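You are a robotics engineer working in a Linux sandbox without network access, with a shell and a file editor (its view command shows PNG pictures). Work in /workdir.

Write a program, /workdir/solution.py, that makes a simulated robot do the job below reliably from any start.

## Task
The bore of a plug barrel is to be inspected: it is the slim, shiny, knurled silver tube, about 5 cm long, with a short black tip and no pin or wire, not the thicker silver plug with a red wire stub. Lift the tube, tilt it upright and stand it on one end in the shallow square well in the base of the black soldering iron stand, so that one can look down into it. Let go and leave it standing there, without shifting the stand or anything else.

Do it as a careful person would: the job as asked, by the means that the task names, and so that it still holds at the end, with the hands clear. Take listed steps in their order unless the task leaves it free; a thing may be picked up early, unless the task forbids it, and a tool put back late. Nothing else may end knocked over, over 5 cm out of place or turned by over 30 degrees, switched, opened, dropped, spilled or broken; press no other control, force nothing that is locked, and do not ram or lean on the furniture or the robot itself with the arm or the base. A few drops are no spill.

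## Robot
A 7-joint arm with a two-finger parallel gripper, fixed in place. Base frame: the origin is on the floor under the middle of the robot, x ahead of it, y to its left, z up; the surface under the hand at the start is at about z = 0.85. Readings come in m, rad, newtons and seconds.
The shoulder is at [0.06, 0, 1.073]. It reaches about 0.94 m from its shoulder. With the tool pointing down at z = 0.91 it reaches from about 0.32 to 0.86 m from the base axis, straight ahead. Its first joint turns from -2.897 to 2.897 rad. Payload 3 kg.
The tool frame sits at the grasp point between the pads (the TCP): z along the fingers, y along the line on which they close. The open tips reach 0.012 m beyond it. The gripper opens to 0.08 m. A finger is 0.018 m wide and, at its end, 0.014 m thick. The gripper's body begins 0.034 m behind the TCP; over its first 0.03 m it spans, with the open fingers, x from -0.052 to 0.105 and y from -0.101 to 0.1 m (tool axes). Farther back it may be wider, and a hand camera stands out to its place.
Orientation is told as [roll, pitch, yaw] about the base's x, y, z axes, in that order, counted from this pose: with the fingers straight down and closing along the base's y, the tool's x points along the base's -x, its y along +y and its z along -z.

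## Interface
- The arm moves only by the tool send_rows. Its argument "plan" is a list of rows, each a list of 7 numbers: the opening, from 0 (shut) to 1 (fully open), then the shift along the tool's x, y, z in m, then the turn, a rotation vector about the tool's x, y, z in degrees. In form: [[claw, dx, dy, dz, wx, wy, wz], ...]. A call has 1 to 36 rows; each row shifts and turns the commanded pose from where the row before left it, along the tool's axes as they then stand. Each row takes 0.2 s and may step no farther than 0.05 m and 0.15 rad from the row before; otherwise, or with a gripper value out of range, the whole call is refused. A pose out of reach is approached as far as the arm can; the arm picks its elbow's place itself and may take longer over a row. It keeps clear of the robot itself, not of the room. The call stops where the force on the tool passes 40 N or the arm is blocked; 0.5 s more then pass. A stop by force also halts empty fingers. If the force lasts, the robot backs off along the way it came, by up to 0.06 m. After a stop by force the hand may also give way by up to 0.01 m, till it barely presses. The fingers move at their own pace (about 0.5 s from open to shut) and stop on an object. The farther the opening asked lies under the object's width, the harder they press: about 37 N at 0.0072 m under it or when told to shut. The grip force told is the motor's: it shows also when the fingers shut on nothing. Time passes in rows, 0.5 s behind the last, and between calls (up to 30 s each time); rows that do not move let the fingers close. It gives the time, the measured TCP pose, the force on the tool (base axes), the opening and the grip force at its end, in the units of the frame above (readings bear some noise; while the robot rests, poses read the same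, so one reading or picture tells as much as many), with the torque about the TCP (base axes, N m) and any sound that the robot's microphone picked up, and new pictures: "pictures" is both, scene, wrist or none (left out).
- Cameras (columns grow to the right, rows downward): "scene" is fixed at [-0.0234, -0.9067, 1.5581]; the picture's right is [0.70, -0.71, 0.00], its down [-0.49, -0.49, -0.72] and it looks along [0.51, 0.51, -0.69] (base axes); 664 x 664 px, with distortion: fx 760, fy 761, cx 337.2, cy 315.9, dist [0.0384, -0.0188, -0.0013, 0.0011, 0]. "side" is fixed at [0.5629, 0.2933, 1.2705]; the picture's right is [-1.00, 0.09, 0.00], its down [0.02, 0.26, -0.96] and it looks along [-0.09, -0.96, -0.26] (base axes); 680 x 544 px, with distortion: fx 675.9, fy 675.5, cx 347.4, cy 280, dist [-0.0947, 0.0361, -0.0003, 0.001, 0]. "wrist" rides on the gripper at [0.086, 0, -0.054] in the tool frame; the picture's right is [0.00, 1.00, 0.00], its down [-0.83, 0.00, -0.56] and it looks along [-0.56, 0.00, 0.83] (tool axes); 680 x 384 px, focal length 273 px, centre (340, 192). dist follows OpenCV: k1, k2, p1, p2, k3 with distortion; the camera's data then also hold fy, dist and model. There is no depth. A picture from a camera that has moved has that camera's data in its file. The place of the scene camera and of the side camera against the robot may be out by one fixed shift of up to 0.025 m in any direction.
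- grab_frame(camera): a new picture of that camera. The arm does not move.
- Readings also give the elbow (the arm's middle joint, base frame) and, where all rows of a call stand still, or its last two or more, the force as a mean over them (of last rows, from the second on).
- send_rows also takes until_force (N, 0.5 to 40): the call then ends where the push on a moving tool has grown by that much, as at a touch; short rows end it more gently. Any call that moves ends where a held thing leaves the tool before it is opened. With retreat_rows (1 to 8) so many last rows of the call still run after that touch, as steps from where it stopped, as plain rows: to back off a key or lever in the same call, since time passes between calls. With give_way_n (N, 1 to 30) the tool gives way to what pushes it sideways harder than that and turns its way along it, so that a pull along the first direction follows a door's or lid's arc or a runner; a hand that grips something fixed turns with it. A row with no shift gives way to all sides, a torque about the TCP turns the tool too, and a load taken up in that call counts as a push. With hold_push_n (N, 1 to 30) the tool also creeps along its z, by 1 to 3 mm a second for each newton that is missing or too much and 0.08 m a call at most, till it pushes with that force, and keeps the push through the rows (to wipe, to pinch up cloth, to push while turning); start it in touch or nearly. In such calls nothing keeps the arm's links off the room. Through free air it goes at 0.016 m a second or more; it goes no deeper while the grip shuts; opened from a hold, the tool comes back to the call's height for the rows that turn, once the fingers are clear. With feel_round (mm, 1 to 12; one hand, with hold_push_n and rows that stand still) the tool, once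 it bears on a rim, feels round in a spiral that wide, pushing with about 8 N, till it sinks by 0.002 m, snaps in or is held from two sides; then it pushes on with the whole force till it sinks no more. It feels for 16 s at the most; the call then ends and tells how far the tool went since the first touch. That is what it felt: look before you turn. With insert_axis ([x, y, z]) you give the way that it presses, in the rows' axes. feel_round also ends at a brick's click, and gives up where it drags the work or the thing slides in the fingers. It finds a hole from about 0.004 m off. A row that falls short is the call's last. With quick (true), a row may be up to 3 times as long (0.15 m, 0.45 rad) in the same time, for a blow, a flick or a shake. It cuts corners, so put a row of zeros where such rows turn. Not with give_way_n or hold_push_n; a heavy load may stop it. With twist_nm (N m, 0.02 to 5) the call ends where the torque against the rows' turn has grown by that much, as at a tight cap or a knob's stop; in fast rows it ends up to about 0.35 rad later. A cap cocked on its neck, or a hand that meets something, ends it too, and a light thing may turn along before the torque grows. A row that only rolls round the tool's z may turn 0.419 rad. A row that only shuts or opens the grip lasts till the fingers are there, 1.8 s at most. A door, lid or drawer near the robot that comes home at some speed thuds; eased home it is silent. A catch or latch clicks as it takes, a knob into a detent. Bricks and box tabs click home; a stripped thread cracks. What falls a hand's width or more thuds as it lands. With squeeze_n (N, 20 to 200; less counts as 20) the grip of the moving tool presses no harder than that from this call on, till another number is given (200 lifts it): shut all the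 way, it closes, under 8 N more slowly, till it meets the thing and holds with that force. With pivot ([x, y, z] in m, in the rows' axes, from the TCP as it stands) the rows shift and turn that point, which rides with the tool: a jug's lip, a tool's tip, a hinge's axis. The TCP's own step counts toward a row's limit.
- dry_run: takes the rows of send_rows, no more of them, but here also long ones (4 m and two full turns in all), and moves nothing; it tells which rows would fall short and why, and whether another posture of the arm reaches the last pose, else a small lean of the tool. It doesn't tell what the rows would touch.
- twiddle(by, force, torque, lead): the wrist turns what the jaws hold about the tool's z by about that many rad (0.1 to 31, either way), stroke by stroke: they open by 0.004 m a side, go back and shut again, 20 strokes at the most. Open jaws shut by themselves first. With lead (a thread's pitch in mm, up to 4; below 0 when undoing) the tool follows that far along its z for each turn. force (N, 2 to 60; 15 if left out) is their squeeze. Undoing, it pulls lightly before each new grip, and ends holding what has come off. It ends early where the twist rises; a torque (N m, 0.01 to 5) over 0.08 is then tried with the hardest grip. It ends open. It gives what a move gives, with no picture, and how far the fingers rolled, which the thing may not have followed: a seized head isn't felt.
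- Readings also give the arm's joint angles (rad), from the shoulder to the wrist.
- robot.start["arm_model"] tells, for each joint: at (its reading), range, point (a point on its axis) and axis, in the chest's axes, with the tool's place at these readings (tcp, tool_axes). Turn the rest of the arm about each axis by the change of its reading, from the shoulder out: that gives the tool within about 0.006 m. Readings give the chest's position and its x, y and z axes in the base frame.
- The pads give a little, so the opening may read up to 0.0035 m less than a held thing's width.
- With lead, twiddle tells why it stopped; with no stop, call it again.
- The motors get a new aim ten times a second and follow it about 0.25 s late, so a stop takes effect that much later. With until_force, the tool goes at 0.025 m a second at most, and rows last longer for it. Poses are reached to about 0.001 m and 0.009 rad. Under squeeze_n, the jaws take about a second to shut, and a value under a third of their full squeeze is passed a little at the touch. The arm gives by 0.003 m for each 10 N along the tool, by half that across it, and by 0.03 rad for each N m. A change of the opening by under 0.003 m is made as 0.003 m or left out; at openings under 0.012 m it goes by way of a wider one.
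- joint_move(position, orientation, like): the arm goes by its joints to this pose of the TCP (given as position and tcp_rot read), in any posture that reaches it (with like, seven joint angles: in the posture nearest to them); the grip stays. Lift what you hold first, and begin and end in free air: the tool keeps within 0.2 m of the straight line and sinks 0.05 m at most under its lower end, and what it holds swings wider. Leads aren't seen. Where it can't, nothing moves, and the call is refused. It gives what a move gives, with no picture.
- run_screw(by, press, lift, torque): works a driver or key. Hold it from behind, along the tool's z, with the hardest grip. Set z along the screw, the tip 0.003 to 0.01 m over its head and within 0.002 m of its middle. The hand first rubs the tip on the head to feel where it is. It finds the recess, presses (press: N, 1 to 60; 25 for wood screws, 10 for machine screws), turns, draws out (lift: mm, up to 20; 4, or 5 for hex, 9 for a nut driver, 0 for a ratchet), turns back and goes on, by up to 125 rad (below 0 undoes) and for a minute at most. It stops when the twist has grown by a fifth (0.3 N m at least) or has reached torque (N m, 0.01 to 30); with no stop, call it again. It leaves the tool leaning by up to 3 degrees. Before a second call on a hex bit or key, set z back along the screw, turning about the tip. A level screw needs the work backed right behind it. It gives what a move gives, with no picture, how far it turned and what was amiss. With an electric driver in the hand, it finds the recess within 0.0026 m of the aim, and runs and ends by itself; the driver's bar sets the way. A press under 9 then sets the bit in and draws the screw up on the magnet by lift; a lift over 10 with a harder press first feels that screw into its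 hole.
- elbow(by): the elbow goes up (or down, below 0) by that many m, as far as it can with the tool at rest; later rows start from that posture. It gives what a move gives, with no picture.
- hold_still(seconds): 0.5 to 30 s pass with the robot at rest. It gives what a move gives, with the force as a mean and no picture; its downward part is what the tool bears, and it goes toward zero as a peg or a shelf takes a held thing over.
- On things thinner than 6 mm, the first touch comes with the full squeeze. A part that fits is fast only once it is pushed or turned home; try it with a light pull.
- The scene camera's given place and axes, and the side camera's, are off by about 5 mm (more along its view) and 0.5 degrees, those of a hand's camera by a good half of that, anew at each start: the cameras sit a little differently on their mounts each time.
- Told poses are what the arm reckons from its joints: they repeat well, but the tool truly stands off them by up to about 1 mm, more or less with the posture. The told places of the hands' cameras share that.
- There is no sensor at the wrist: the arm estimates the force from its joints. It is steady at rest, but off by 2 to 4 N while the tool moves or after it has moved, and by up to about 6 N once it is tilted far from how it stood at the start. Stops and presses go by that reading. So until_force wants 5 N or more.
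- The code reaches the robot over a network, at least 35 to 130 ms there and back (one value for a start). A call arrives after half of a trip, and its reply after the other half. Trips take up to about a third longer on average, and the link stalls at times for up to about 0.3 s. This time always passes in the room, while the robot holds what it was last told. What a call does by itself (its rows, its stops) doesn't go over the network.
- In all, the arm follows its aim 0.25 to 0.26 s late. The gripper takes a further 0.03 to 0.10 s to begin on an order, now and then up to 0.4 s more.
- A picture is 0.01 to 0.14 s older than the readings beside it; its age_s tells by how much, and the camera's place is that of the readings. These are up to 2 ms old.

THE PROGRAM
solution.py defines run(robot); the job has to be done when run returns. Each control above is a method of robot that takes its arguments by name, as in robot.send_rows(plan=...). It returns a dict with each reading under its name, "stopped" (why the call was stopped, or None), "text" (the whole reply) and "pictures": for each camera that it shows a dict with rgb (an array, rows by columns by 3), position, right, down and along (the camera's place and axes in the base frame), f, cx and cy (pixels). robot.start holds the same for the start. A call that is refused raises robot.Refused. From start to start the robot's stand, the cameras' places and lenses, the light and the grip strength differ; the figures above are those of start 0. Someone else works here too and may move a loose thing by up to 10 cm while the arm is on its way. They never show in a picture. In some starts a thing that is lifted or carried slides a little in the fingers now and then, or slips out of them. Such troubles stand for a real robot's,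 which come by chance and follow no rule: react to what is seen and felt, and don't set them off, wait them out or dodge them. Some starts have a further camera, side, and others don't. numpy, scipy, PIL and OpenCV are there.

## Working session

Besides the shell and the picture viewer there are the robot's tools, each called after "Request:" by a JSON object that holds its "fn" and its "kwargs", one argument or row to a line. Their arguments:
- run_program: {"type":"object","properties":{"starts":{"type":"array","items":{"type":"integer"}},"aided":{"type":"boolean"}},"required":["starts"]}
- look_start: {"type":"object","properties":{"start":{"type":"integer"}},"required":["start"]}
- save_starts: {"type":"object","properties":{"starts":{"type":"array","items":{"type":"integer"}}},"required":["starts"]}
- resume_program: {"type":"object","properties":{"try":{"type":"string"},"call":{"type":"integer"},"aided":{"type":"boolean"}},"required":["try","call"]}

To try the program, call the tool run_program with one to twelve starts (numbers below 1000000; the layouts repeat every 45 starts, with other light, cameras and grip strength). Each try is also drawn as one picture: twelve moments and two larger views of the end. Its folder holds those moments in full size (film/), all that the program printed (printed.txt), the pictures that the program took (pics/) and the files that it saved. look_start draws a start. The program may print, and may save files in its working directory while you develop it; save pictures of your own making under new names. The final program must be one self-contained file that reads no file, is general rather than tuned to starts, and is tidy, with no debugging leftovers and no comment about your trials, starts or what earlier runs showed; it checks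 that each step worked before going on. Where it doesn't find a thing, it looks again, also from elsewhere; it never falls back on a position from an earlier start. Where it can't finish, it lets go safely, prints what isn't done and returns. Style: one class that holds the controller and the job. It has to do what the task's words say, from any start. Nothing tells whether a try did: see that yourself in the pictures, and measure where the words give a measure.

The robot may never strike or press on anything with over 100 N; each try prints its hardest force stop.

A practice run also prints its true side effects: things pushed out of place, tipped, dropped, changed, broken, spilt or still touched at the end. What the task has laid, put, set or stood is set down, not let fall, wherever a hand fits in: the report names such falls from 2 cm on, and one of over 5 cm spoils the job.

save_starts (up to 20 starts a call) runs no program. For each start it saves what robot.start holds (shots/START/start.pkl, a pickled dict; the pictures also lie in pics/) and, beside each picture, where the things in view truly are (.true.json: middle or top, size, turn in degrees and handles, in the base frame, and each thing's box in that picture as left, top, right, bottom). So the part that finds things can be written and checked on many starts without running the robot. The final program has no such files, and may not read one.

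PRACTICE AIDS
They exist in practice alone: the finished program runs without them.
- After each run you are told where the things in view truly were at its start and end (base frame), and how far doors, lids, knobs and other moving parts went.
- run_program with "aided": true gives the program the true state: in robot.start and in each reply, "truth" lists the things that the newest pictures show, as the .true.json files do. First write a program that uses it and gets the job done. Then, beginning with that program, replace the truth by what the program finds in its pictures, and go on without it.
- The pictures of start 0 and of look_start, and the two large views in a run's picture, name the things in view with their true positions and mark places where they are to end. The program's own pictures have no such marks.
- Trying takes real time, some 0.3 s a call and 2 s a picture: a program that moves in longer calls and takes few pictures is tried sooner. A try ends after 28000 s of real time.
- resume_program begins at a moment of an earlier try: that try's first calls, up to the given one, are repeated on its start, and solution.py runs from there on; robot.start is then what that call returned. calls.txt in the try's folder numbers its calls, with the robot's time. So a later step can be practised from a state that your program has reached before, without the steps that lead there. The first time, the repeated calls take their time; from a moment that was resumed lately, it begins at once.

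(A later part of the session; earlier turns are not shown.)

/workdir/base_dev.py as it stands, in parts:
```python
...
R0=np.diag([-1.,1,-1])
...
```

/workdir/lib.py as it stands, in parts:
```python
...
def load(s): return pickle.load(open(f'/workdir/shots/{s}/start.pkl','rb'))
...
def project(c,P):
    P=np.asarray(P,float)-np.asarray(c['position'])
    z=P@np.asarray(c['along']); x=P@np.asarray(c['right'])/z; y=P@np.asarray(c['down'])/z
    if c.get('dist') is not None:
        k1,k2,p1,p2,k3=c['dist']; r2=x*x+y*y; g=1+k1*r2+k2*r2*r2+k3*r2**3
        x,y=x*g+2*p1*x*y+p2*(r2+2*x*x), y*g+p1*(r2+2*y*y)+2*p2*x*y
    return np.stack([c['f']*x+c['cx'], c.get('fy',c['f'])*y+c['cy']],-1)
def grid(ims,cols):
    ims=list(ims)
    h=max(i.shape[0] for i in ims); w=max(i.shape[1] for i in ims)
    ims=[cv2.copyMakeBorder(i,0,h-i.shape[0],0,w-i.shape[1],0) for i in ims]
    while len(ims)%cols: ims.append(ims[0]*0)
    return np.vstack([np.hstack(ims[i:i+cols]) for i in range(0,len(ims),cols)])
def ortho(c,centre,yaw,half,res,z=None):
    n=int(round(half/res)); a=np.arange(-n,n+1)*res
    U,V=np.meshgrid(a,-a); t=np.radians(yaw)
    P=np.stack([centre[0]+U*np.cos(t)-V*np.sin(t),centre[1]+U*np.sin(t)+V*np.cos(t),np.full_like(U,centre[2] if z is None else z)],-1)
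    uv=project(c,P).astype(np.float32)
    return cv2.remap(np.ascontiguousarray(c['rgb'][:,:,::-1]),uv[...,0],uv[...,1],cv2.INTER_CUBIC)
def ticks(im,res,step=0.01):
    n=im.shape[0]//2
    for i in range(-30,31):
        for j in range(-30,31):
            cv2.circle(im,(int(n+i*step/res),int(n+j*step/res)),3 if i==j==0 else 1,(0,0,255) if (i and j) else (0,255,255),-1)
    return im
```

```bash
cd /workdir; cat > t.py <<'E'
import pickle,numpy as np
for s in range(1,13):
    print('==',s)
    for n in (0,1,2,3,4,16,23):
        d=pickle.load(open(f'runs/007_start{s}/snap{n:02d}.pkl','rb'))
        o=[]
        for t in d['truth']:
            if t['name'] in('xlr plug','knurled plug barrel'): o.append((t['name'][:3],t['centre'],t['yaw'],t['tilt']))
        print(n,d['last']['position'],o)
E
python t.py | cut -c1-200; python -c "
import pickle
d=pickle.load(open('/workdir/runs/007_start1/snap00.pkl','rb'))
for t in d['truth']: print(t)"
```

```text
== 1
0 [0.6649, -0.4452, 1.0004] [('knu', [0.715, -0.452, 0.857], 86.0, 90), ('xlr', [0.711, -0.416, 0.858], 135.0, 6)]
1 [0.6984, -0.4499, 0.9102] [('knu', [0.715, -0.452, 0.857], 86.0, 90), ('xlr', [0.711, -0.416, 0.858], 135.0, 6)]
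2 [0.6984, -0.4501, 0.8647] [('knu', [0.715, -0.452, 0.857], 130.0, 90), ('xlr', [0.712, -0.415, 0.858], 133.0, 30)]
3 [0.6985, -0.4501, 0.8647] [('knu', [0.714, -0.453, 0.857], -93.0, 90), ('xlr', [0.712, -0.415, 0.858], 133.0, 30)]
4 [0.6981, -0.4493, 0.9247] [('knu', [0.714, -0.452, 0.917], -91.0, 90), ('xlr', [0.712, -0.415, 0.858], 133.0, 30)]
16 [0.4184, -0.6667, 0.9412] [('knu', [0.431, -0.67, 0.921], -13.0, 179)]
23 [0.3166, -0.6436, 1.0015] [('knu', [0.432, -0.671, 0.885], -13.0, 180)]
== 2
0 [0.629, -0.4801, 1.0002] [('knu', [0.679, -0.487, 0.857], 86.0, 90), ('xlr', [0.675, -0.451, 0.858], 135.0, 6)]
1 [0.6625, -0.486, 0.9115] [('knu', [0.679, -0.487, 0.857], 86.0, 90), ('xlr', [0.675, -0.451, 0.858], 135.0, 6)]
2 [0.662, -0.4849, 0.8646] [('knu', [0.679, -0.487, 0.857], 100.0, 90), ('xlr', [0.678, -0.45, 0.858], 130.0, 18)]
3 [0.6621, -0.4849, 0.8658] [('knu', [0.68, -0.487, 0.858], 147.0, 91), ('xlr', [0.678, -0.45, 0.858], 130.0, 18)]
4 [0.6617, -0.4841, 0.9236] [('knu', [0.68, -0.486, 0.916], 172.0, 93), ('xlr', [0.678, -0.449, 0.858], 130.0, 13)]
16 [0.3841, -0.7021, 0.9414] [('knu', [0.398, -0.704, 0.919], -14.0, 175)]
23 [0.2817, -0.6799, 1.0038] [('knu', [0.4, -0.706, 0.885], -14.0, 180)]
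== 3
0 [0.5945, -0.5154, 0.9998] [('knu', [0.644, -0.522, 0.857], 86.0, 90), ('xlr', [0.64, -0.487, 0.858], 135.0, 6)]
1 [0.6279, -0.5195, 0.9103] [('knu', [0.644, -0.522, 0.857], 86.0, 90), ('xlr', [0.64, -0.487, 0.858], 135.0, 6)]
2 [0.6269, -0.5195, 0.8655] [('knu', [0.644, -0.523, 0.857], 114.0, 90), ('xlr', [0.641, -0.486, 0.858], 132.0, 30)]
3 [0.6272, -0.5194, 0.8656] [('knu', [0.644, -0.523, 0.857], -179.0, 90), ('xlr', [0.641, -0.486, 0.858], 133.0, 30)]
4 [0.6269, -0.5201, 0.9248] [('knu', [0.644, -0.523, 0.916], 67.0, 90), ('xlr', [0.641, -0.485, 0.858], 133.0, 30)]
16 [0.3482, -0.7379, 0.9418] [('knu', [0.358, -0.74, 0.917], -13.0, 179)]
23 [0.2459, -0.7142, 1.0051] [('knu', [0.357, -0.74, 0.885], -13.0, 180)]
== 4
0 [0.6655, -0.4446, 1.0006] [('knu', [0.715, -0.452, 0.857], 86.0, 90), ('xlr', [0.711, -0.416, 0.858], 135.0, 6)]
1 [0.6985, -0.4503, 0.9106] [('knu', [0.715, -0.452, 0.857], 86.0, 90), ('xlr', [0.711, -0.416, 0.858], 135.0, 6)]
2 [0.6986, -0.4491, 0.8664] [('knu', [0.715, -0.452, 0.857], 124.0, 90), ('xlr', [0.712, -0.414, 0.858], 132.0, 9)]
3 [0.6985, -0.4491, 0.8666] [('knu', [0.715, -0.452, 0.857], -65.0, 90), ('xlr', [0.712, -0.414, 0.858], 132.0, 9)]
4 [0.6981, -0.4498, 0.9239] [('knu', [0.714, -0.453, 0.914], 103.0, 90), ('xlr', [0.712, -0.414, 0.858], 132.0, 9)]
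16 [0.4204, -0.6671, 0.9413] [('knu', [0.431, -0.67, 0.917], -13.0, 178)]
23 [0.3158, -0.6423, 1.0059] [('knu', [0.428, -0.67, 0.885], -13.0, 180)]
== 5
0 [0.7853, 0.1057, 0.9996] [('knu', [0.825, 0.136, 0.857], 131.0, 90), ('xlr', [0.797, 0.158, 0.858], -180.0, 6)]
1 [0.8112, 0.1266, 0.9097] [('knu', [0.825, 0.136, 0.857], 131.0, 90), ('xlr', [0.797, 0.158, 0.858], -180.0, 6)]
2 [0.8122, 0.1266, 0.8652] [('knu', [0.825, 0.136, 0.857], -145.0, 90), ('xlr', [0.797, 0.161, 0.858], 175.0, 18)]
3 [0.8121, 0.126, 0.8657] [('knu', [0.825, 0.135, 0.858], -178.0, 91), ('xlr', [0.797, 0.161, 0.858], 175.0, 21)]
4 [0.8114, 0.1261, 0.9233] [('knu', [0.824, 0.135, 0.915], -148.0, 91), ('xlr', [0.797, 0.161, 0.858], 176.0, 16)]
16 [0.7681, -0.2257, 0.9414] [('knu', [0.776, -0.22, 0.922], -6.0, 178)]
23 [0.6777, -0.2808, 0.9995] [('knu', [0.776, -0.22, 0.885], -6.0, 180)]
== 6
0 [0.5941, -0.515, 0.9996] [('knu', [0.644, -0.522, 0.857], 86.0, 90), ('xlr', [0.64, -0.486, 0.858], 135.0, 6)]
1 [0.6269, -0.5198, 0.9097] [('knu', [0.644, -0.522, 0.857], 86.0, 90), ('xlr', [0.64, -0.486, 0.858], 135.0, 6)]
2 [0.6268, -0.5198, 0.8649] [('knu', [0.644, -0.522, 0.857], 102.0, 90), ('xlr', [0.641, -0.485, 0.858], 131.0, 30)]
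3 [0.6268, -0.5197, 0.865] [('knu', [0.644, -0.522, 0.857], 145.0, 91), ('xlr', [0.637, -0.482, 0.858], 130.0, 49)]
4 [0.6271, -0.5199, 0.9242] [('knu', [0.644, -0.522, 0.917], 155.0, 91), ('xlr', [0.637, -0.482, 0.858], 131.0, 45)]
16 [0.3478, -0.7379, 0.9409] [('knu', [0.357, -0.74, 0.92], -13.0, 179)]
23 [0.2463, -0.7141, 1.0003] [('knu', [0.359, -0.741, 0.885], -13.0, 180)]
== 7
0 [0.6655, -0.4451, 1.0005] [('knu', [0.715, -0.452, 0.857], 86.0, 90), ('xlr', [0.711, -0.416, 0.858], 135.0, 6)]
1 [0.6985, -0.4497, 0.9098] [('knu', [0.715, -0.452, 0.857], 86.0, 90), ('xlr', [0.711, -0.416, 0.858], 135.0, 6)]
2 [0.6985, -0.4499, 0.8653] [('knu', [0.715, -0.452, 0.857], 93.0, 90), ('xlr', [0.712, -0.415, 0.858], 133.0, 30)]
3 [0.6987, -0.4499, 0.8654] [('knu', [0.715, -0.453, 0.857], -85.0, 90), ('xlr', [0.712, -0.415, 0.858], 133.0, 30)]
4 [0.698, -0.4497, 0.924] [('knu', [0.714, -0.453, 0.916], -97.0, 90), ('xlr', [0.712, -0.415, 0.858], 133.0, 30)]
16 [0.4191, -0.6672, 0.941] [('knu', [0.43, -0.67, 0.921], -13.0, 178)]
23 [0.3159, -0.6429, 1.0024] [('knu', [0.429, -0.67, 0.885], -13.0, 180)]
== 8
0 [0.6297, -0.4801, 1.0008] [('knu', [0.679, -0.487, 0.857], 86.0, 90), ('xlr', [0.675, -0.451, 0.858], 135.0, 6)]
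1 [0.6621, -0.4855, 0.9096] [('knu', [0.679, -0.487, 0.857], 86.0, 90), ('xlr', [0.675, -0.451, 0.858], 135.0, 6)]
2 [0.6627, -0.4847, 0.8763] [('knu', [0.679, -0.487, 0.857], 142.0, 90), ('xlr', [0.678, -0.449, 0.858], 129.0, 15)]
3 [0.6628, -0.4847, 0.8768] [('knu', [0.68, -0.487, 0.857], -76.0, 90), ('xlr', [0.677, -0.448, 0.858], 130.0, 15)]
4 [0.6614, -0.484, 0.9253] [('knu', [0.68, -0.487, 0.857], 172.0, 90), ('xlr', [0.677, -0.448, 0.858], 130.0, 15)]
16 [0.3834, -0.7036, 0.9413] [('knu', [0.68, -0.487, 0.857], 172.0, 90)]
23 [0.2795, -0.6788, 0.9853] [('knu', [0.68, -0.487, 0.857], 172.0, 90)]
== 9
0 [0.594, -0.516, 1.0007] [('knu', [0.644, -0.522, 0.857], 86.0, 90), ('xlr', [0.64, -0.487, 0.858], 135.0, 6)]
1 [0.6275, -0.5199, 0.9104] [('knu', [0.644, -0.522, 0.857], 86.0, 90), ('xlr', [0.64, -0.487, 0.858], 135.0, 6)]
2 [0.6282, -0.52, 0.865] [('knu', [0.644, -0.523, 0.857], 135.0, 90), ('xlr', [0.643, -0.485, 0.858], 130.0, 30)]
3 [0.6281, -0.52, 0.8654] [('knu', [0.644, -0.522, 0.857], 97.0, 90), ('xlr', [0.641, -0.483, 0.858], 133.0, 29)]
4 [0.6271, -0.5193, 0.9244] [('knu', [0.643, -0.522, 0.916], 94.0, 90), ('xlr', [0.641, -0.483, 0.858], 133.0, 29)]
16 [0.3486, -0.738, 0.9408] [('knu', [0.358, -0.74, 0.922], -11.0, 179)]
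23 [0.2446, -0.7135, 1.0] [('knu', [0.357, -0.739, 0.885], -11.0, 180)]
== 10
0 [0.6657, -0.4455, 1.0011] [('knu', [0.715, -0.452, 0.857], 86.0, 90), ('xlr', [0.711, -0.416, 0.858], 135.0, 6)]
1 [0.6975, -0.4498, 0.9098] [('knu', [0.715, -0.452, 0.857], 86.0, 90), ('xlr', [0.711, -0.416, 0.858], 135.0, 6)]
2 [0.6984, -0.45, 0.866] [('knu', [0.715, -0.452, 0.857], 99.0, 90), ('xlr', [0.712, -0.415, 0.858], 132.0, 22)]
3 [0.6985, -0.4498, 0.866] [('knu', [0.715, -0.452, 0.857], -76.0, 90), ('xlr', [0.712, -0.415, 0.858], 132.0, 24)]
4 [0.6983, -0.4496, 0.925] [('knu', [0.714, -0.452, 0.916], -96.0, 90), ('xlr', [0.704, -0.42, 0.858], 124.0, 90)]
16 [0.4198, -0.6665, 0.9395] [('knu', [0.431, -0.669, 0.919], -17.0, 179)]
23 [0.3167, -0.6439, 1.0022] [('knu', [0.431, -0.67, 0.885], -16.0, 180)]
== 11
0 [0.63, -0.4793, 0.9993] [('knu', [0.679, -0.487, 0.857], 86.0, 90), ('xlr', [0.675, -0.451, 0.858], 135.0, 6)]
1 [0.662, -0.4852, 0.9112] [('knu', [0.679, -0.487, 0.857], 86.0, 90), ('xlr', [0.675, -0.451, 0.858], 135.0, 6)]
2 [0.6623, -0.4831, 0.8644] [('knu', [0.679, -0.487, 0.857], 102.0, 90), ('xlr', [0.677, -0.45, 0.858], 131.0, 30)]
3 [0.6622, -0.4834, 0.8647] [('knu', [0.679, -0.486, 0.857], 142.0, 92), ('xlr', [0.676, -0.448, 0.858], 134.0, 32)]
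4 [0.6619, -0.4848, 0.9254] [('knu', [0.679, -0.487, 0.918], 136.0, 92), ('xlr', [0.674, -0.449, 0.858], 132.0, 45)]
16 [0.3844, -0.7037, 0.9408] [('knu', [0.393, -0.705, 0.914], -13.0, 177)]
23 [0.2811, -0.6796, 1.0085] [('knu', [0.392, -0.704, 0.885], -13.0, 180)]
== 12
0 [0.5945, -0.5145, 1.0001] [('knu', [0.644, -0.522, 0.857], 86.0, 90), ('xlr', [0.64, -0.487, 0.858], 135.0, 6)]
1 [0.627, -0.5208, 0.9099] [('knu', [0.644, -0.522, 0.857], 86.0, 90), ('xlr', [0.64, -0.487, 0.858], 135.0, 6)]
2 [0.6271, -0.5194, 0.8645] [('knu', [0.644, -0.522, 0.857], 125.0, 90), ('xlr', [0.642, -0.485, 0.858], 130.0, 30)]
3 [0.6272, -0.5194, 0.8648] [('knu', [0.644, -0.522, 0.858], 166.0, 93), ('xlr', [0.641, -0.484, 0.858], 132.0, 30)]
4 [0.6271, -0.5199, 0.9246] [('knu', [0.644, -0.522, 0.918], 166.0, 93), ('xlr', [0.641, -0.484, 0.858], 132.0, 30)]
16 [0.3486, -0.7375, 0.9397] [('knu', [0.359, -0.74, 0.919], -14.0, 177)]
23 [0.2442, -0.7142, 1.002] [('knu', [0.357, -0.74, 0.885], -14.0, 180)]
{'name': 'knurled plug barrel', 'centre': [0.715, -0.452, 0.857], 'size': [0.014, 0.014, 0.048], 'yaw': 86.0, 'tilt': 90, 'foot_top_z': [0.85, 0.864]}
{'name': 'iron stand sponge well', 'top': [0.419, -0.667, 0.861], 'size': [0.05, 0.062], 'yaw': 167.0}
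{'name': 'recorder play key', 'centre': [0.613, -0.436, 0.88], 'handles': [[0.613, -0.436, 0.88]], 'moves': 'slides', 'axis': [0.03, 0.01, -1.0], 'now': -0.0, 'shut_open': [0.0, 0.001]}
{'name': 'recorder stop key', 'centre': [0.597, -0.44, 0.879], 'handles': [[0.597, -0.44, 0.88]], 'moves': 'slides', 'axis': [0.03, 0.01, -1.0], 'now': -0.0, 'shut_open': [0.0, 0.001]}
{'name': 'microphone capsule', 'centre': [0.67, -0.461, 0.863], 'size': [0.026, 0.026, 0.027], 'yaw': -135.0, 'tilt': 0, 'foot_top_z': [0.85, 0.877]}
{'name': 'recorder erase key', 'centre': [0.606, -0.399, 0.88], 'handles': [[0.606, -0.399, 0.88]], 'moves': 'slides', 'axis': [0.03, 0.01, -1.0], 'now': -0.0, 'shut_open': [0.0, 0.001]}
{'name': 'recorder mark key', 'centre': [0.595, -0.401, 0.879], 'handles': [[0.595, -0.401, 0.88]], 'moves': 'slides', 'axis': [0.03, 0.01, -1.0], 'now': -0.0, 'shut_open': [0.0, 0.001]}
{'name': 'recorder gain plus key', 'centre': [0.586, -0.42, 0.879], 'handles': [[0.586, -0.42, 0.88]], 'moves': 'slides', 'axis': [0.03, 0.01, -1.0], 'now': -0.0, 'shut_open': [0.0, 0.001]}
{'name': 'recorder record key', 'centre': [0.582, -0.443, 0.879], 'handles': [[0.582, -0.443, 0.879]], 'moves': 'slides', 'axis': [0.03, 0.01, -1.0], 'now': -0.0, 'shut_open': [0.0, 0.001]}
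{'name': 'thick black insulation offcut', 'centre': [0.685, -0.439, 0.852], 'size': [0.013, 0.014, 0.003], 'yaw': -135.0, 'tilt': 0, 'foot_top_z': [0.85, 0.853]}
{'name': 'recorder file key', 'centre': [0.583, -0.404, 0.879], 'handles': [[0.583, -0.404, 0.88]], 'moves': 'slides', 'axis': [0.03, 0.01, -1.0], 'now': -0.0, 'shut_open': [0.0, 0.001]}
{'name': 'recorder gain minus key', 'centre': [0.575, -0.422, 0.879], 'handles': [[0.575, -0.422, 0.879]], 'moves': 'slides', 'axis': [0.03, 0.01, -1.0], 'now': -0.0, 'shut_open': [0.0, 0.001]}
{'name': 'xlr plug', 'centre': [0.711, -0.416, 0.858], 'size': [0.076, 0.019, 0.019], 'yaw': 135.0, 'tilt': 6, 'foot_top_z': [0.844, 0.872]}
{'name': 'thick black insulation offcut', 'centre': [0.678, -0.483, 0.852], 'size': [0.009, 0.015, 0.004], 'yaw': -135.0, 'tilt': 0, 'foot_top_z': [0.85, 0.854]}
{'name': 'recorder power key', 'centre': [0.571, -0.407, 0.879], 'handles': [[0.571, -0.407, 0.879]], 'moves': 'slides', 'axis': [0.03, 0.01, -1.0], 'now': -0.0, 'shut_open': [0.0, 0.001]}
{'name': 'pocket audio recorder', 'centre': [0.59, -0.406, 0.866], 'size': [0.06, 0.104, 0.024], 'yaw': 13.0, 'tilt': 2, 'foot_top_z': [0.853, 0.879]}
```

```bash
cd /workdir; cat > t.py <<'E'
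import pickle,numpy as np,cv2
from lib import *
ims=[]
for s,n in((1,0),(1,1),(6,0),(6,1)):
    d=pickle.load(open(f'runs/007_start{s}/snap{n:02d}.pkl','rb'))
    b=[t for t in d['truth'] if t['name']=='knurled plug barrel'][0]
    im=ortho(d['pic'],b['centre'],-8,0.075,0.0002,z=0.857); ticks(im,0.0002); ims.append(im)
cv2.imwrite('v/a.png',grid(ims,2))
ims=[]
for n in (0,1,2,3):
    d=pickle.load(open(f'runs/007_start1/snap{n:02d}.pkl','rb')); ims.append(d['pic']['rgb'][:,:,::-1])
cv2.imwrite('v/b.png',grid(ims,2))
E
python t.py
```

```text
(no output)
```

View /workdir/v/a.png

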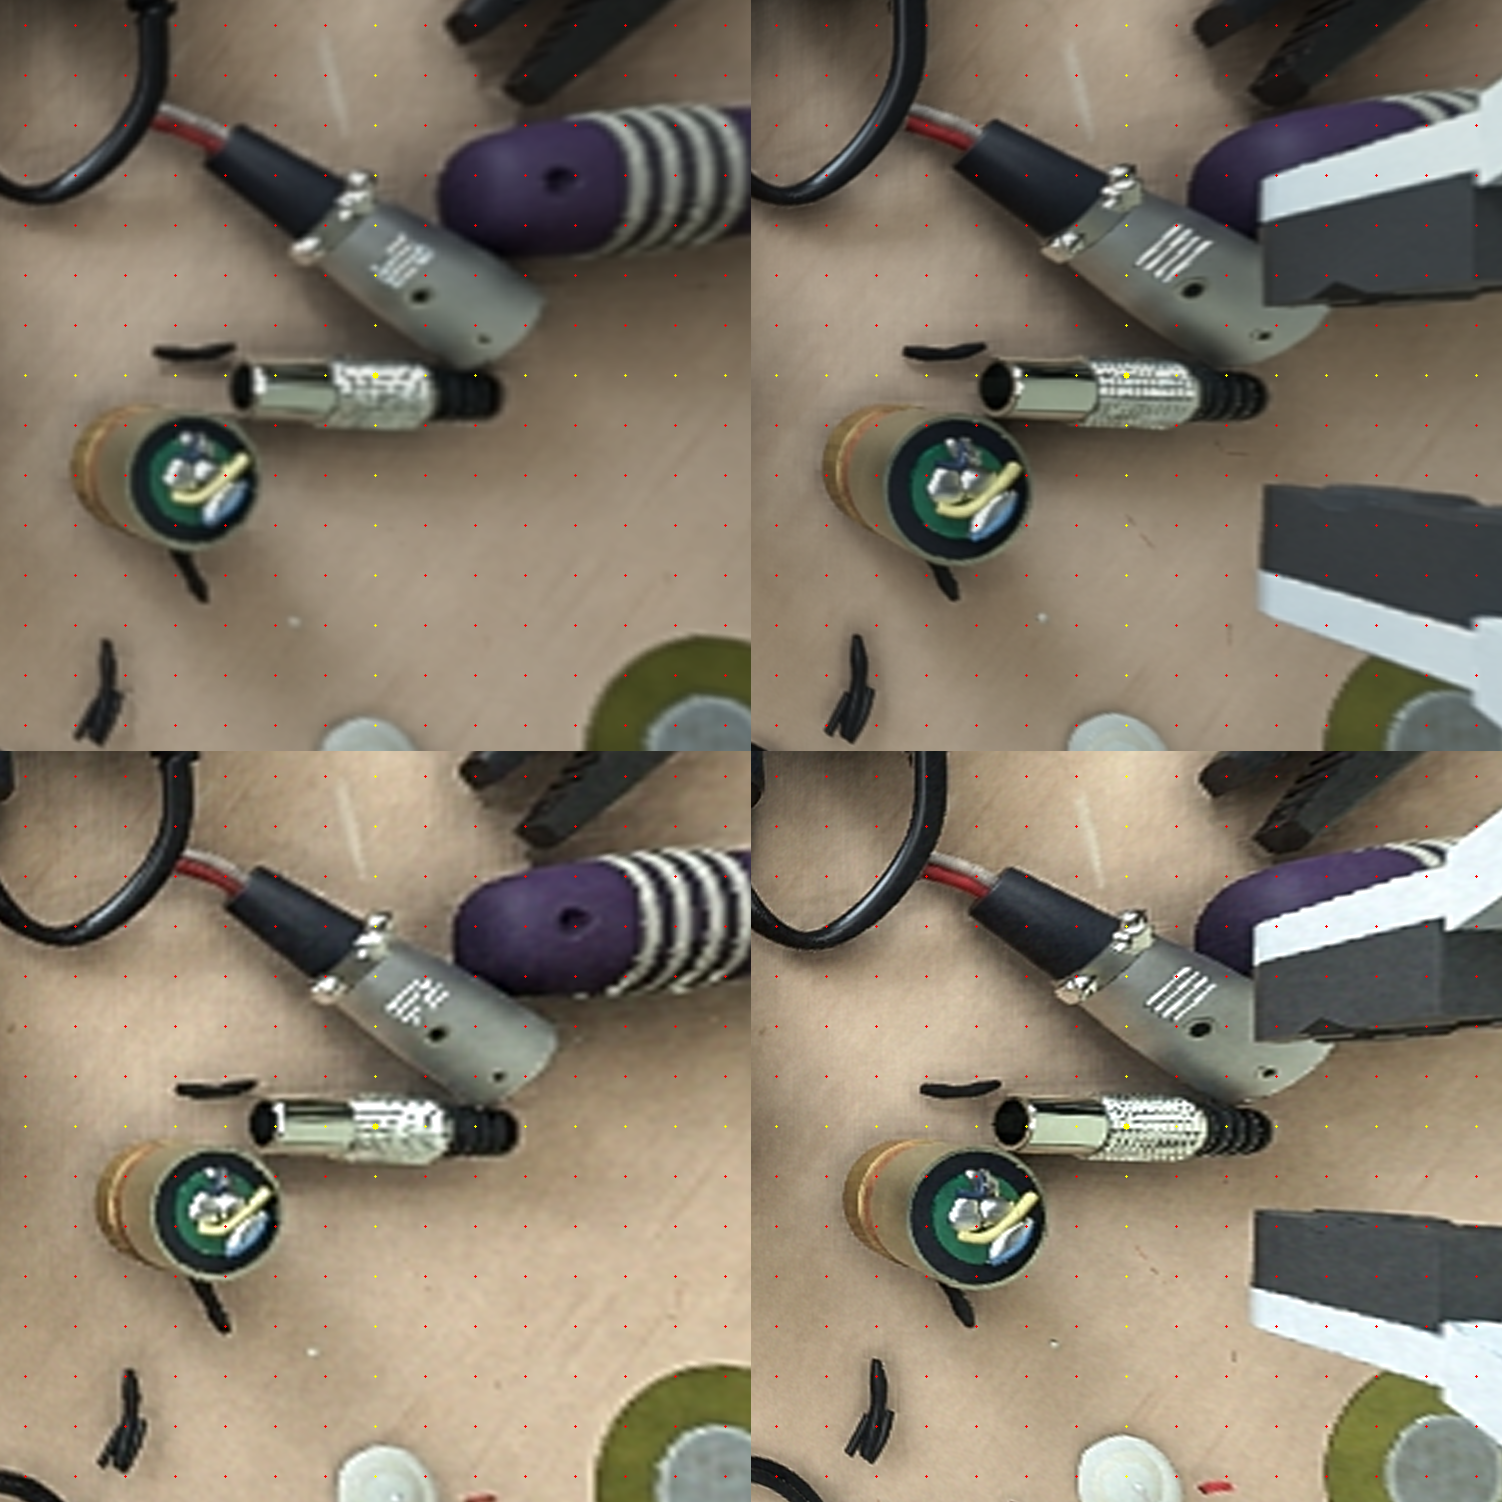

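View /workdir/v/b.png

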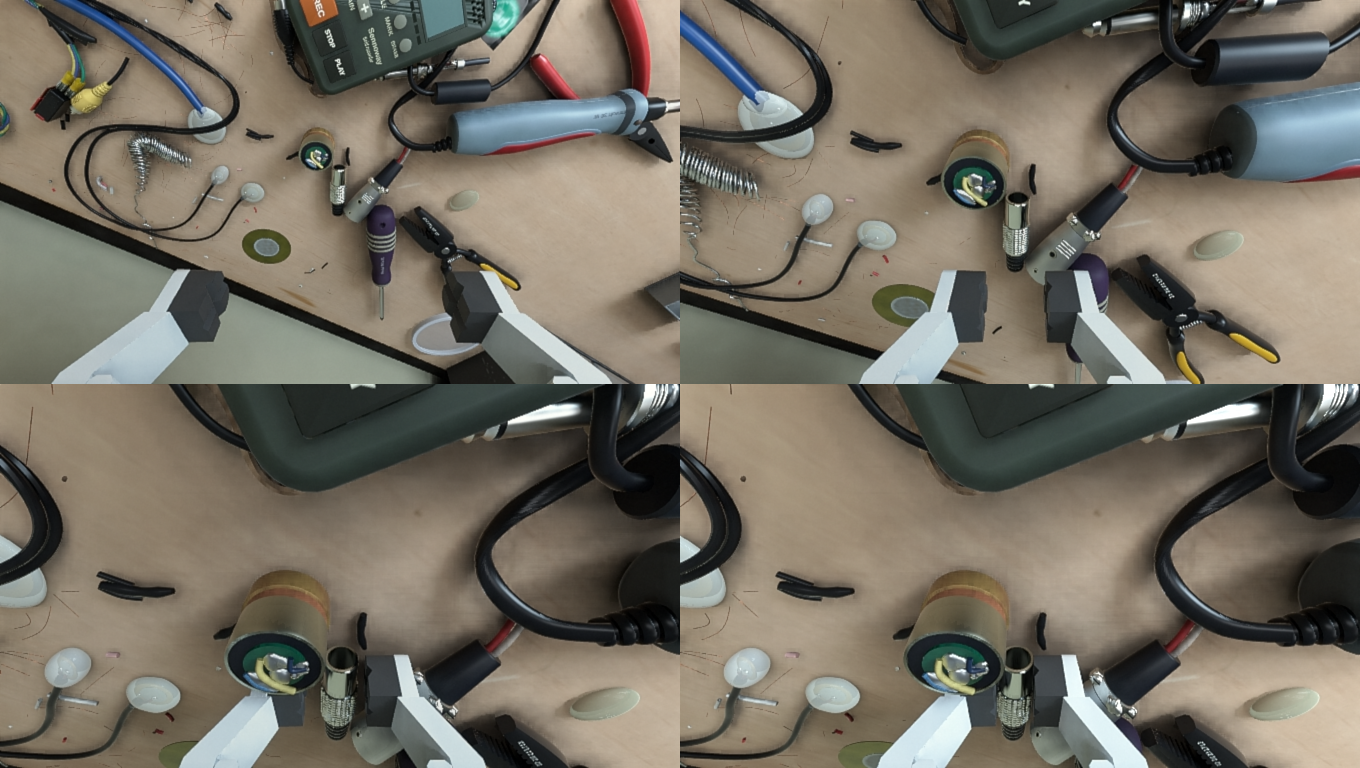

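```bash
cd /workdir; cat > t.py <<'E'
import pickle,numpy as np,cv2
from lib import *
from base_dev import *
ims=[]
for s,n in((6,0),(6,8)):
    d=pickle.load(open(f'runs/007_start{s}/snap{n:02d}.pkl','rb'))
    p=np.array(d['last']['position']);R=Rot.from_euler('xyz',d['last']['tcp_rot']).as_matrix()@R0
    res=0.0001
    y=np.arange(-700,701)*res; z=np.arange(-350,201)*res
    Y,Z=np.meshgrid(y,z)
    P=np.stack([np.full_like(Y,0.009),Y,Z],-1)@R.T+p
    uv=project(d['pic'],P).astype(np.float32)
    im=cv2.remap(np.ascontiguousarray(d['pic']['rgb'][:,:,::-1]),uv[...,0],uv[...,1],cv2.INTER_CUBIC)
    for i in range(0,1401,50):
        for j in range(0,551,50): cv2.circle(im,(i,j),3 if (i==700 and j==350) else 1,(0,0,255),-1)
    ims.append(im); print(d['last']['gripper_width'])
cv2.imwrite('v/a.png',grid(ims,1))
E
python t.py; head -20 runs/007_start6/calls.txt | cut -c1-250
```

```text
0.0802
0.0258
1 3.0 s send_rows
2 3.1 s grab_frame
3 4.3 s send_rows
4 5.6 s send_rows
5 5.7 s grab_frame
6 8.1 s send_rows
7 8.2 s grab_frame
8 9.2 s send_rows
9 9.3 s grab_frame
10 11.0 s send_rows
11 11.1 s grab_frame
12 15.7 s send_rows
13 15.8 s grab_frame
14 16.8 s send_rows
15 19.2 s send_rows
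16 19.3 s grab_frame
17 20.3 s send_rows
18 20.4 s grab_frame
19 21.4 s send_rows
20 21.5 s grab_frame
```

View /workdir/v/a.png

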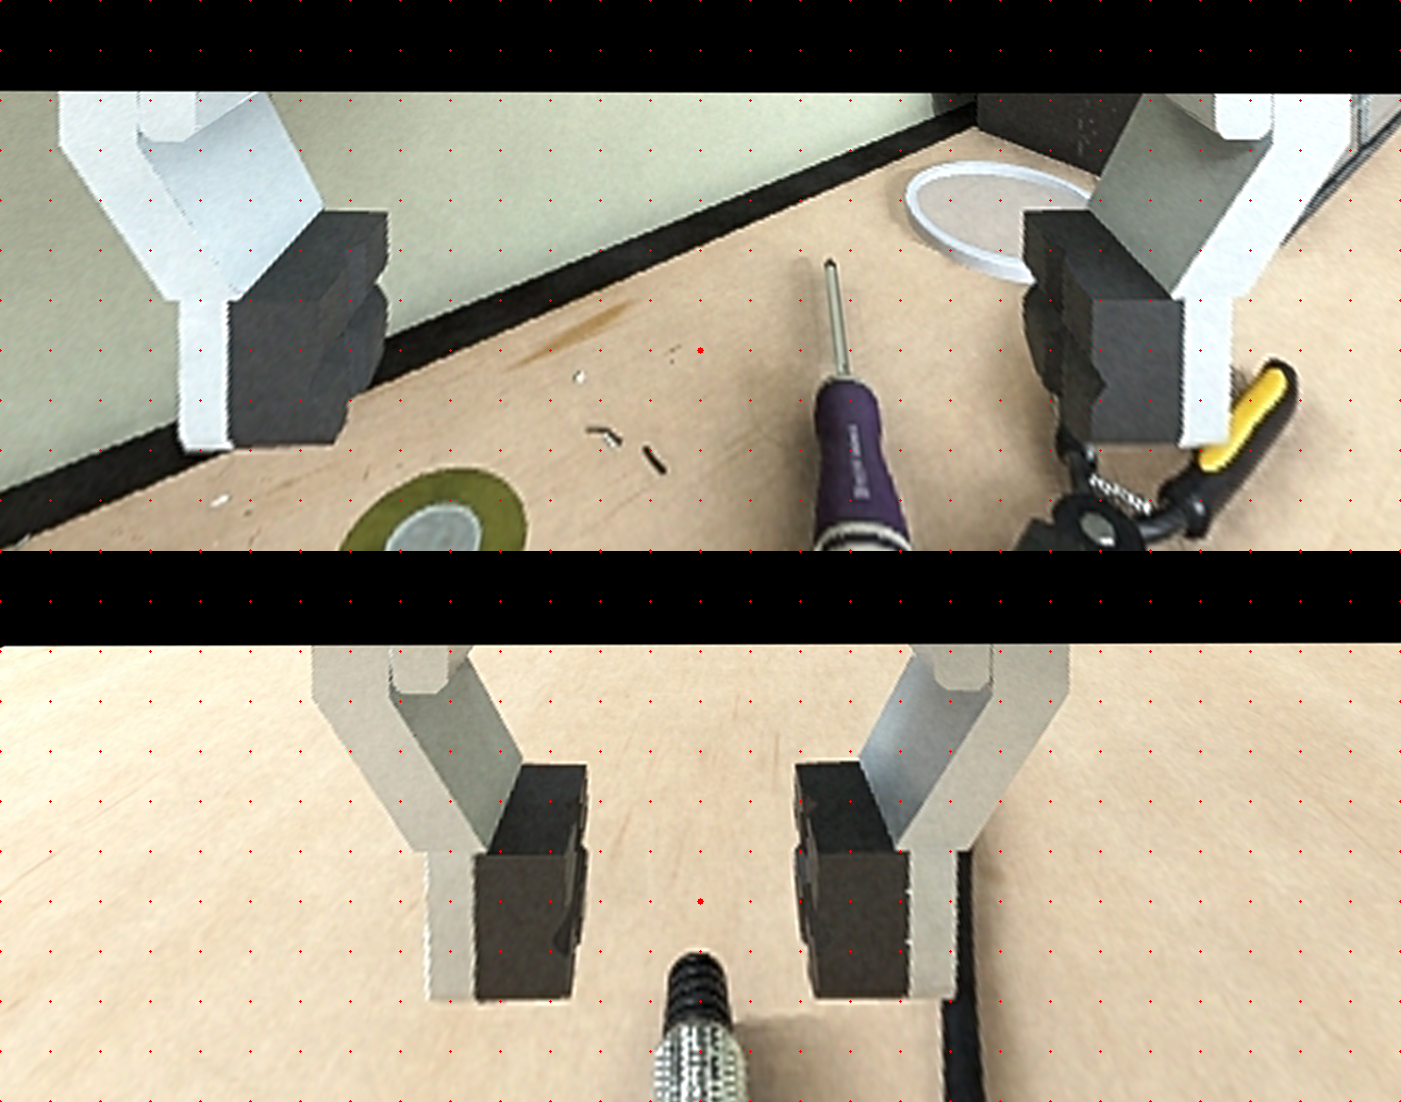

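```bash
cd /workdir; cat > base2.py <<'E'
import numpy as np, pickle, cv2
from scipy.spatial.transform import Rotation as Rot
R0=np.diag([-1.,1,-1]); Z=np.array([0,0,1.])
def rot(ax,deg): return Rot.from_rotvec(np.radians(deg)*np.asarray(ax,float)).as_matrix()
def tool(yaw,pitch=0,roll=0):
    return rot([0,0,1],yaw)@rot([0,1,0],-pitch)@rot([1,0,0],roll)@R0
def hd(y): return np.array([np.cos(np.radians(y)),np.sin(np.radians(y)),0])
class A:
    def __init__(s,robot):
        s.r=robot; s.last=robot.start; s.claw=1.0; s.n=0; s.cmd=s.pose(); s.quiet=False
    def pose(s):
        return np.array(s.last['position']), Rot.from_euler('xyz',s.last['tcp_rot']).as_matrix()@R0
    def rows(s,p0,R_0,p,R,step=0.04,turn=0.12):
        rv=Rot.from_matrix(R_0.T@R).as_rotvec()
        n=max(1,int(np.ceil(max(np.linalg.norm(p-p0)/step,np.linalg.norm(rv)/turn))))
        out=[];Rc=R_0
        for i in range(n):
            out.append([s.claw,*(Rc.T@(p-p0)/n),*np.degrees(rv/n)])
            Rc=Rc@Rot.from_rotvec(rv/n).as_matrix()
        return [[float(x) for x in r] for r in out]
    def go(s,p,R,step=0.04,turn=0.12,**kw):
        p=np.asarray(p,float); rows=s.rows(*s.cmd,p,R,step,turn)
        for i in range(0,len(rows),36):
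            s.last=s.r.send_rows(plan=rows[i:i+36],**kw)
        s.cmd=s.pose() if s.last['stopped'] else (p,R)
        p1,R1=s.pose()
        if not s.quiet: print('go',np.round(p,4),'err',np.round((p1-p)*1000,1),np.round(np.degrees(Rot.from_matrix(R1@R.T).as_rotvec()),2),(s.last['stopped'] or '')[:40],'F',s.last['contact_force'],'w',s.last['gripper_width'])
    def grip(s,w,**kw):
        s.claw=w/0.08
        s.last=s.r.send_rows(plan=[[s.claw,0,0,0,0,0,0]],**kw)
        if not s.quiet: print('grip',s.last['gripper_width'],s.last['grasp_force'],s.last['contact_force'],s.last['stopped'])
    def snap(s,cam='wrist'):
        d=s.r.grab_frame(camera=cam)
        pickle.dump(dict(pic=d['pictures'][cam],truth=d.get('truth'),last={k:v for k,v in s.last.items() if k!='pictures'}),open(f'snap{s.n:02d}.pkl','wb')); s.n+=1
        return d
    def true(s,name):
        for t in s.r.start['truth']:
            if t['name']==name: return t
E
cp base2.py solution.py; cat >> solution.py <<'E'
def run(robot):
    a=A(robot)
    def tb(tag):
        d=a.snap(); o=[]
        for t in d['truth']:
            if t['name'] in('knurled plug barrel','xlr plug','microphone capsule'): o.append((t['name'][:3],t['centre'][:2],t['yaw'],t['tilt']))
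        print(tag,sorted(o))
    b=a.true('knurled plug barrel'); B=np.array(b['centre'])*[1,1,0]; by=b['yaw']-94
    w=0.019
    a.go(B+[0,0,0.95],tool(by)); a.grip(w); tb('high')
    for u,vl in((-19.5,8),(-19.5,9),(-18.5,8),(-20.5,8),(-19.5,7),(-19.5,10),(-17.5,8),(-21.5,8),(-22.5,8),(-19.5,11),(-19.5,6),(-19.5,5)):
        G=B+u/1000*hd(by)+(vl/1000-w/2)*hd(by+90)
        a.go(G+0.895*Z,tool(by)); a.go(G+0.865*Z,tool(by),step=0.005,until_force=6)
        p,_=a.pose(); uu=(p-B)@hd(by)*1000; vv=(p-B)@hd(by+90)*1000+a.last['gripper_width']*500
        a.go(G+0.895*Z,tool(by),step=0.01); tb(f'## u {uu:.1f} vl {vv:.1f} z {p[2]}')
E
```

```text
(no output)
```

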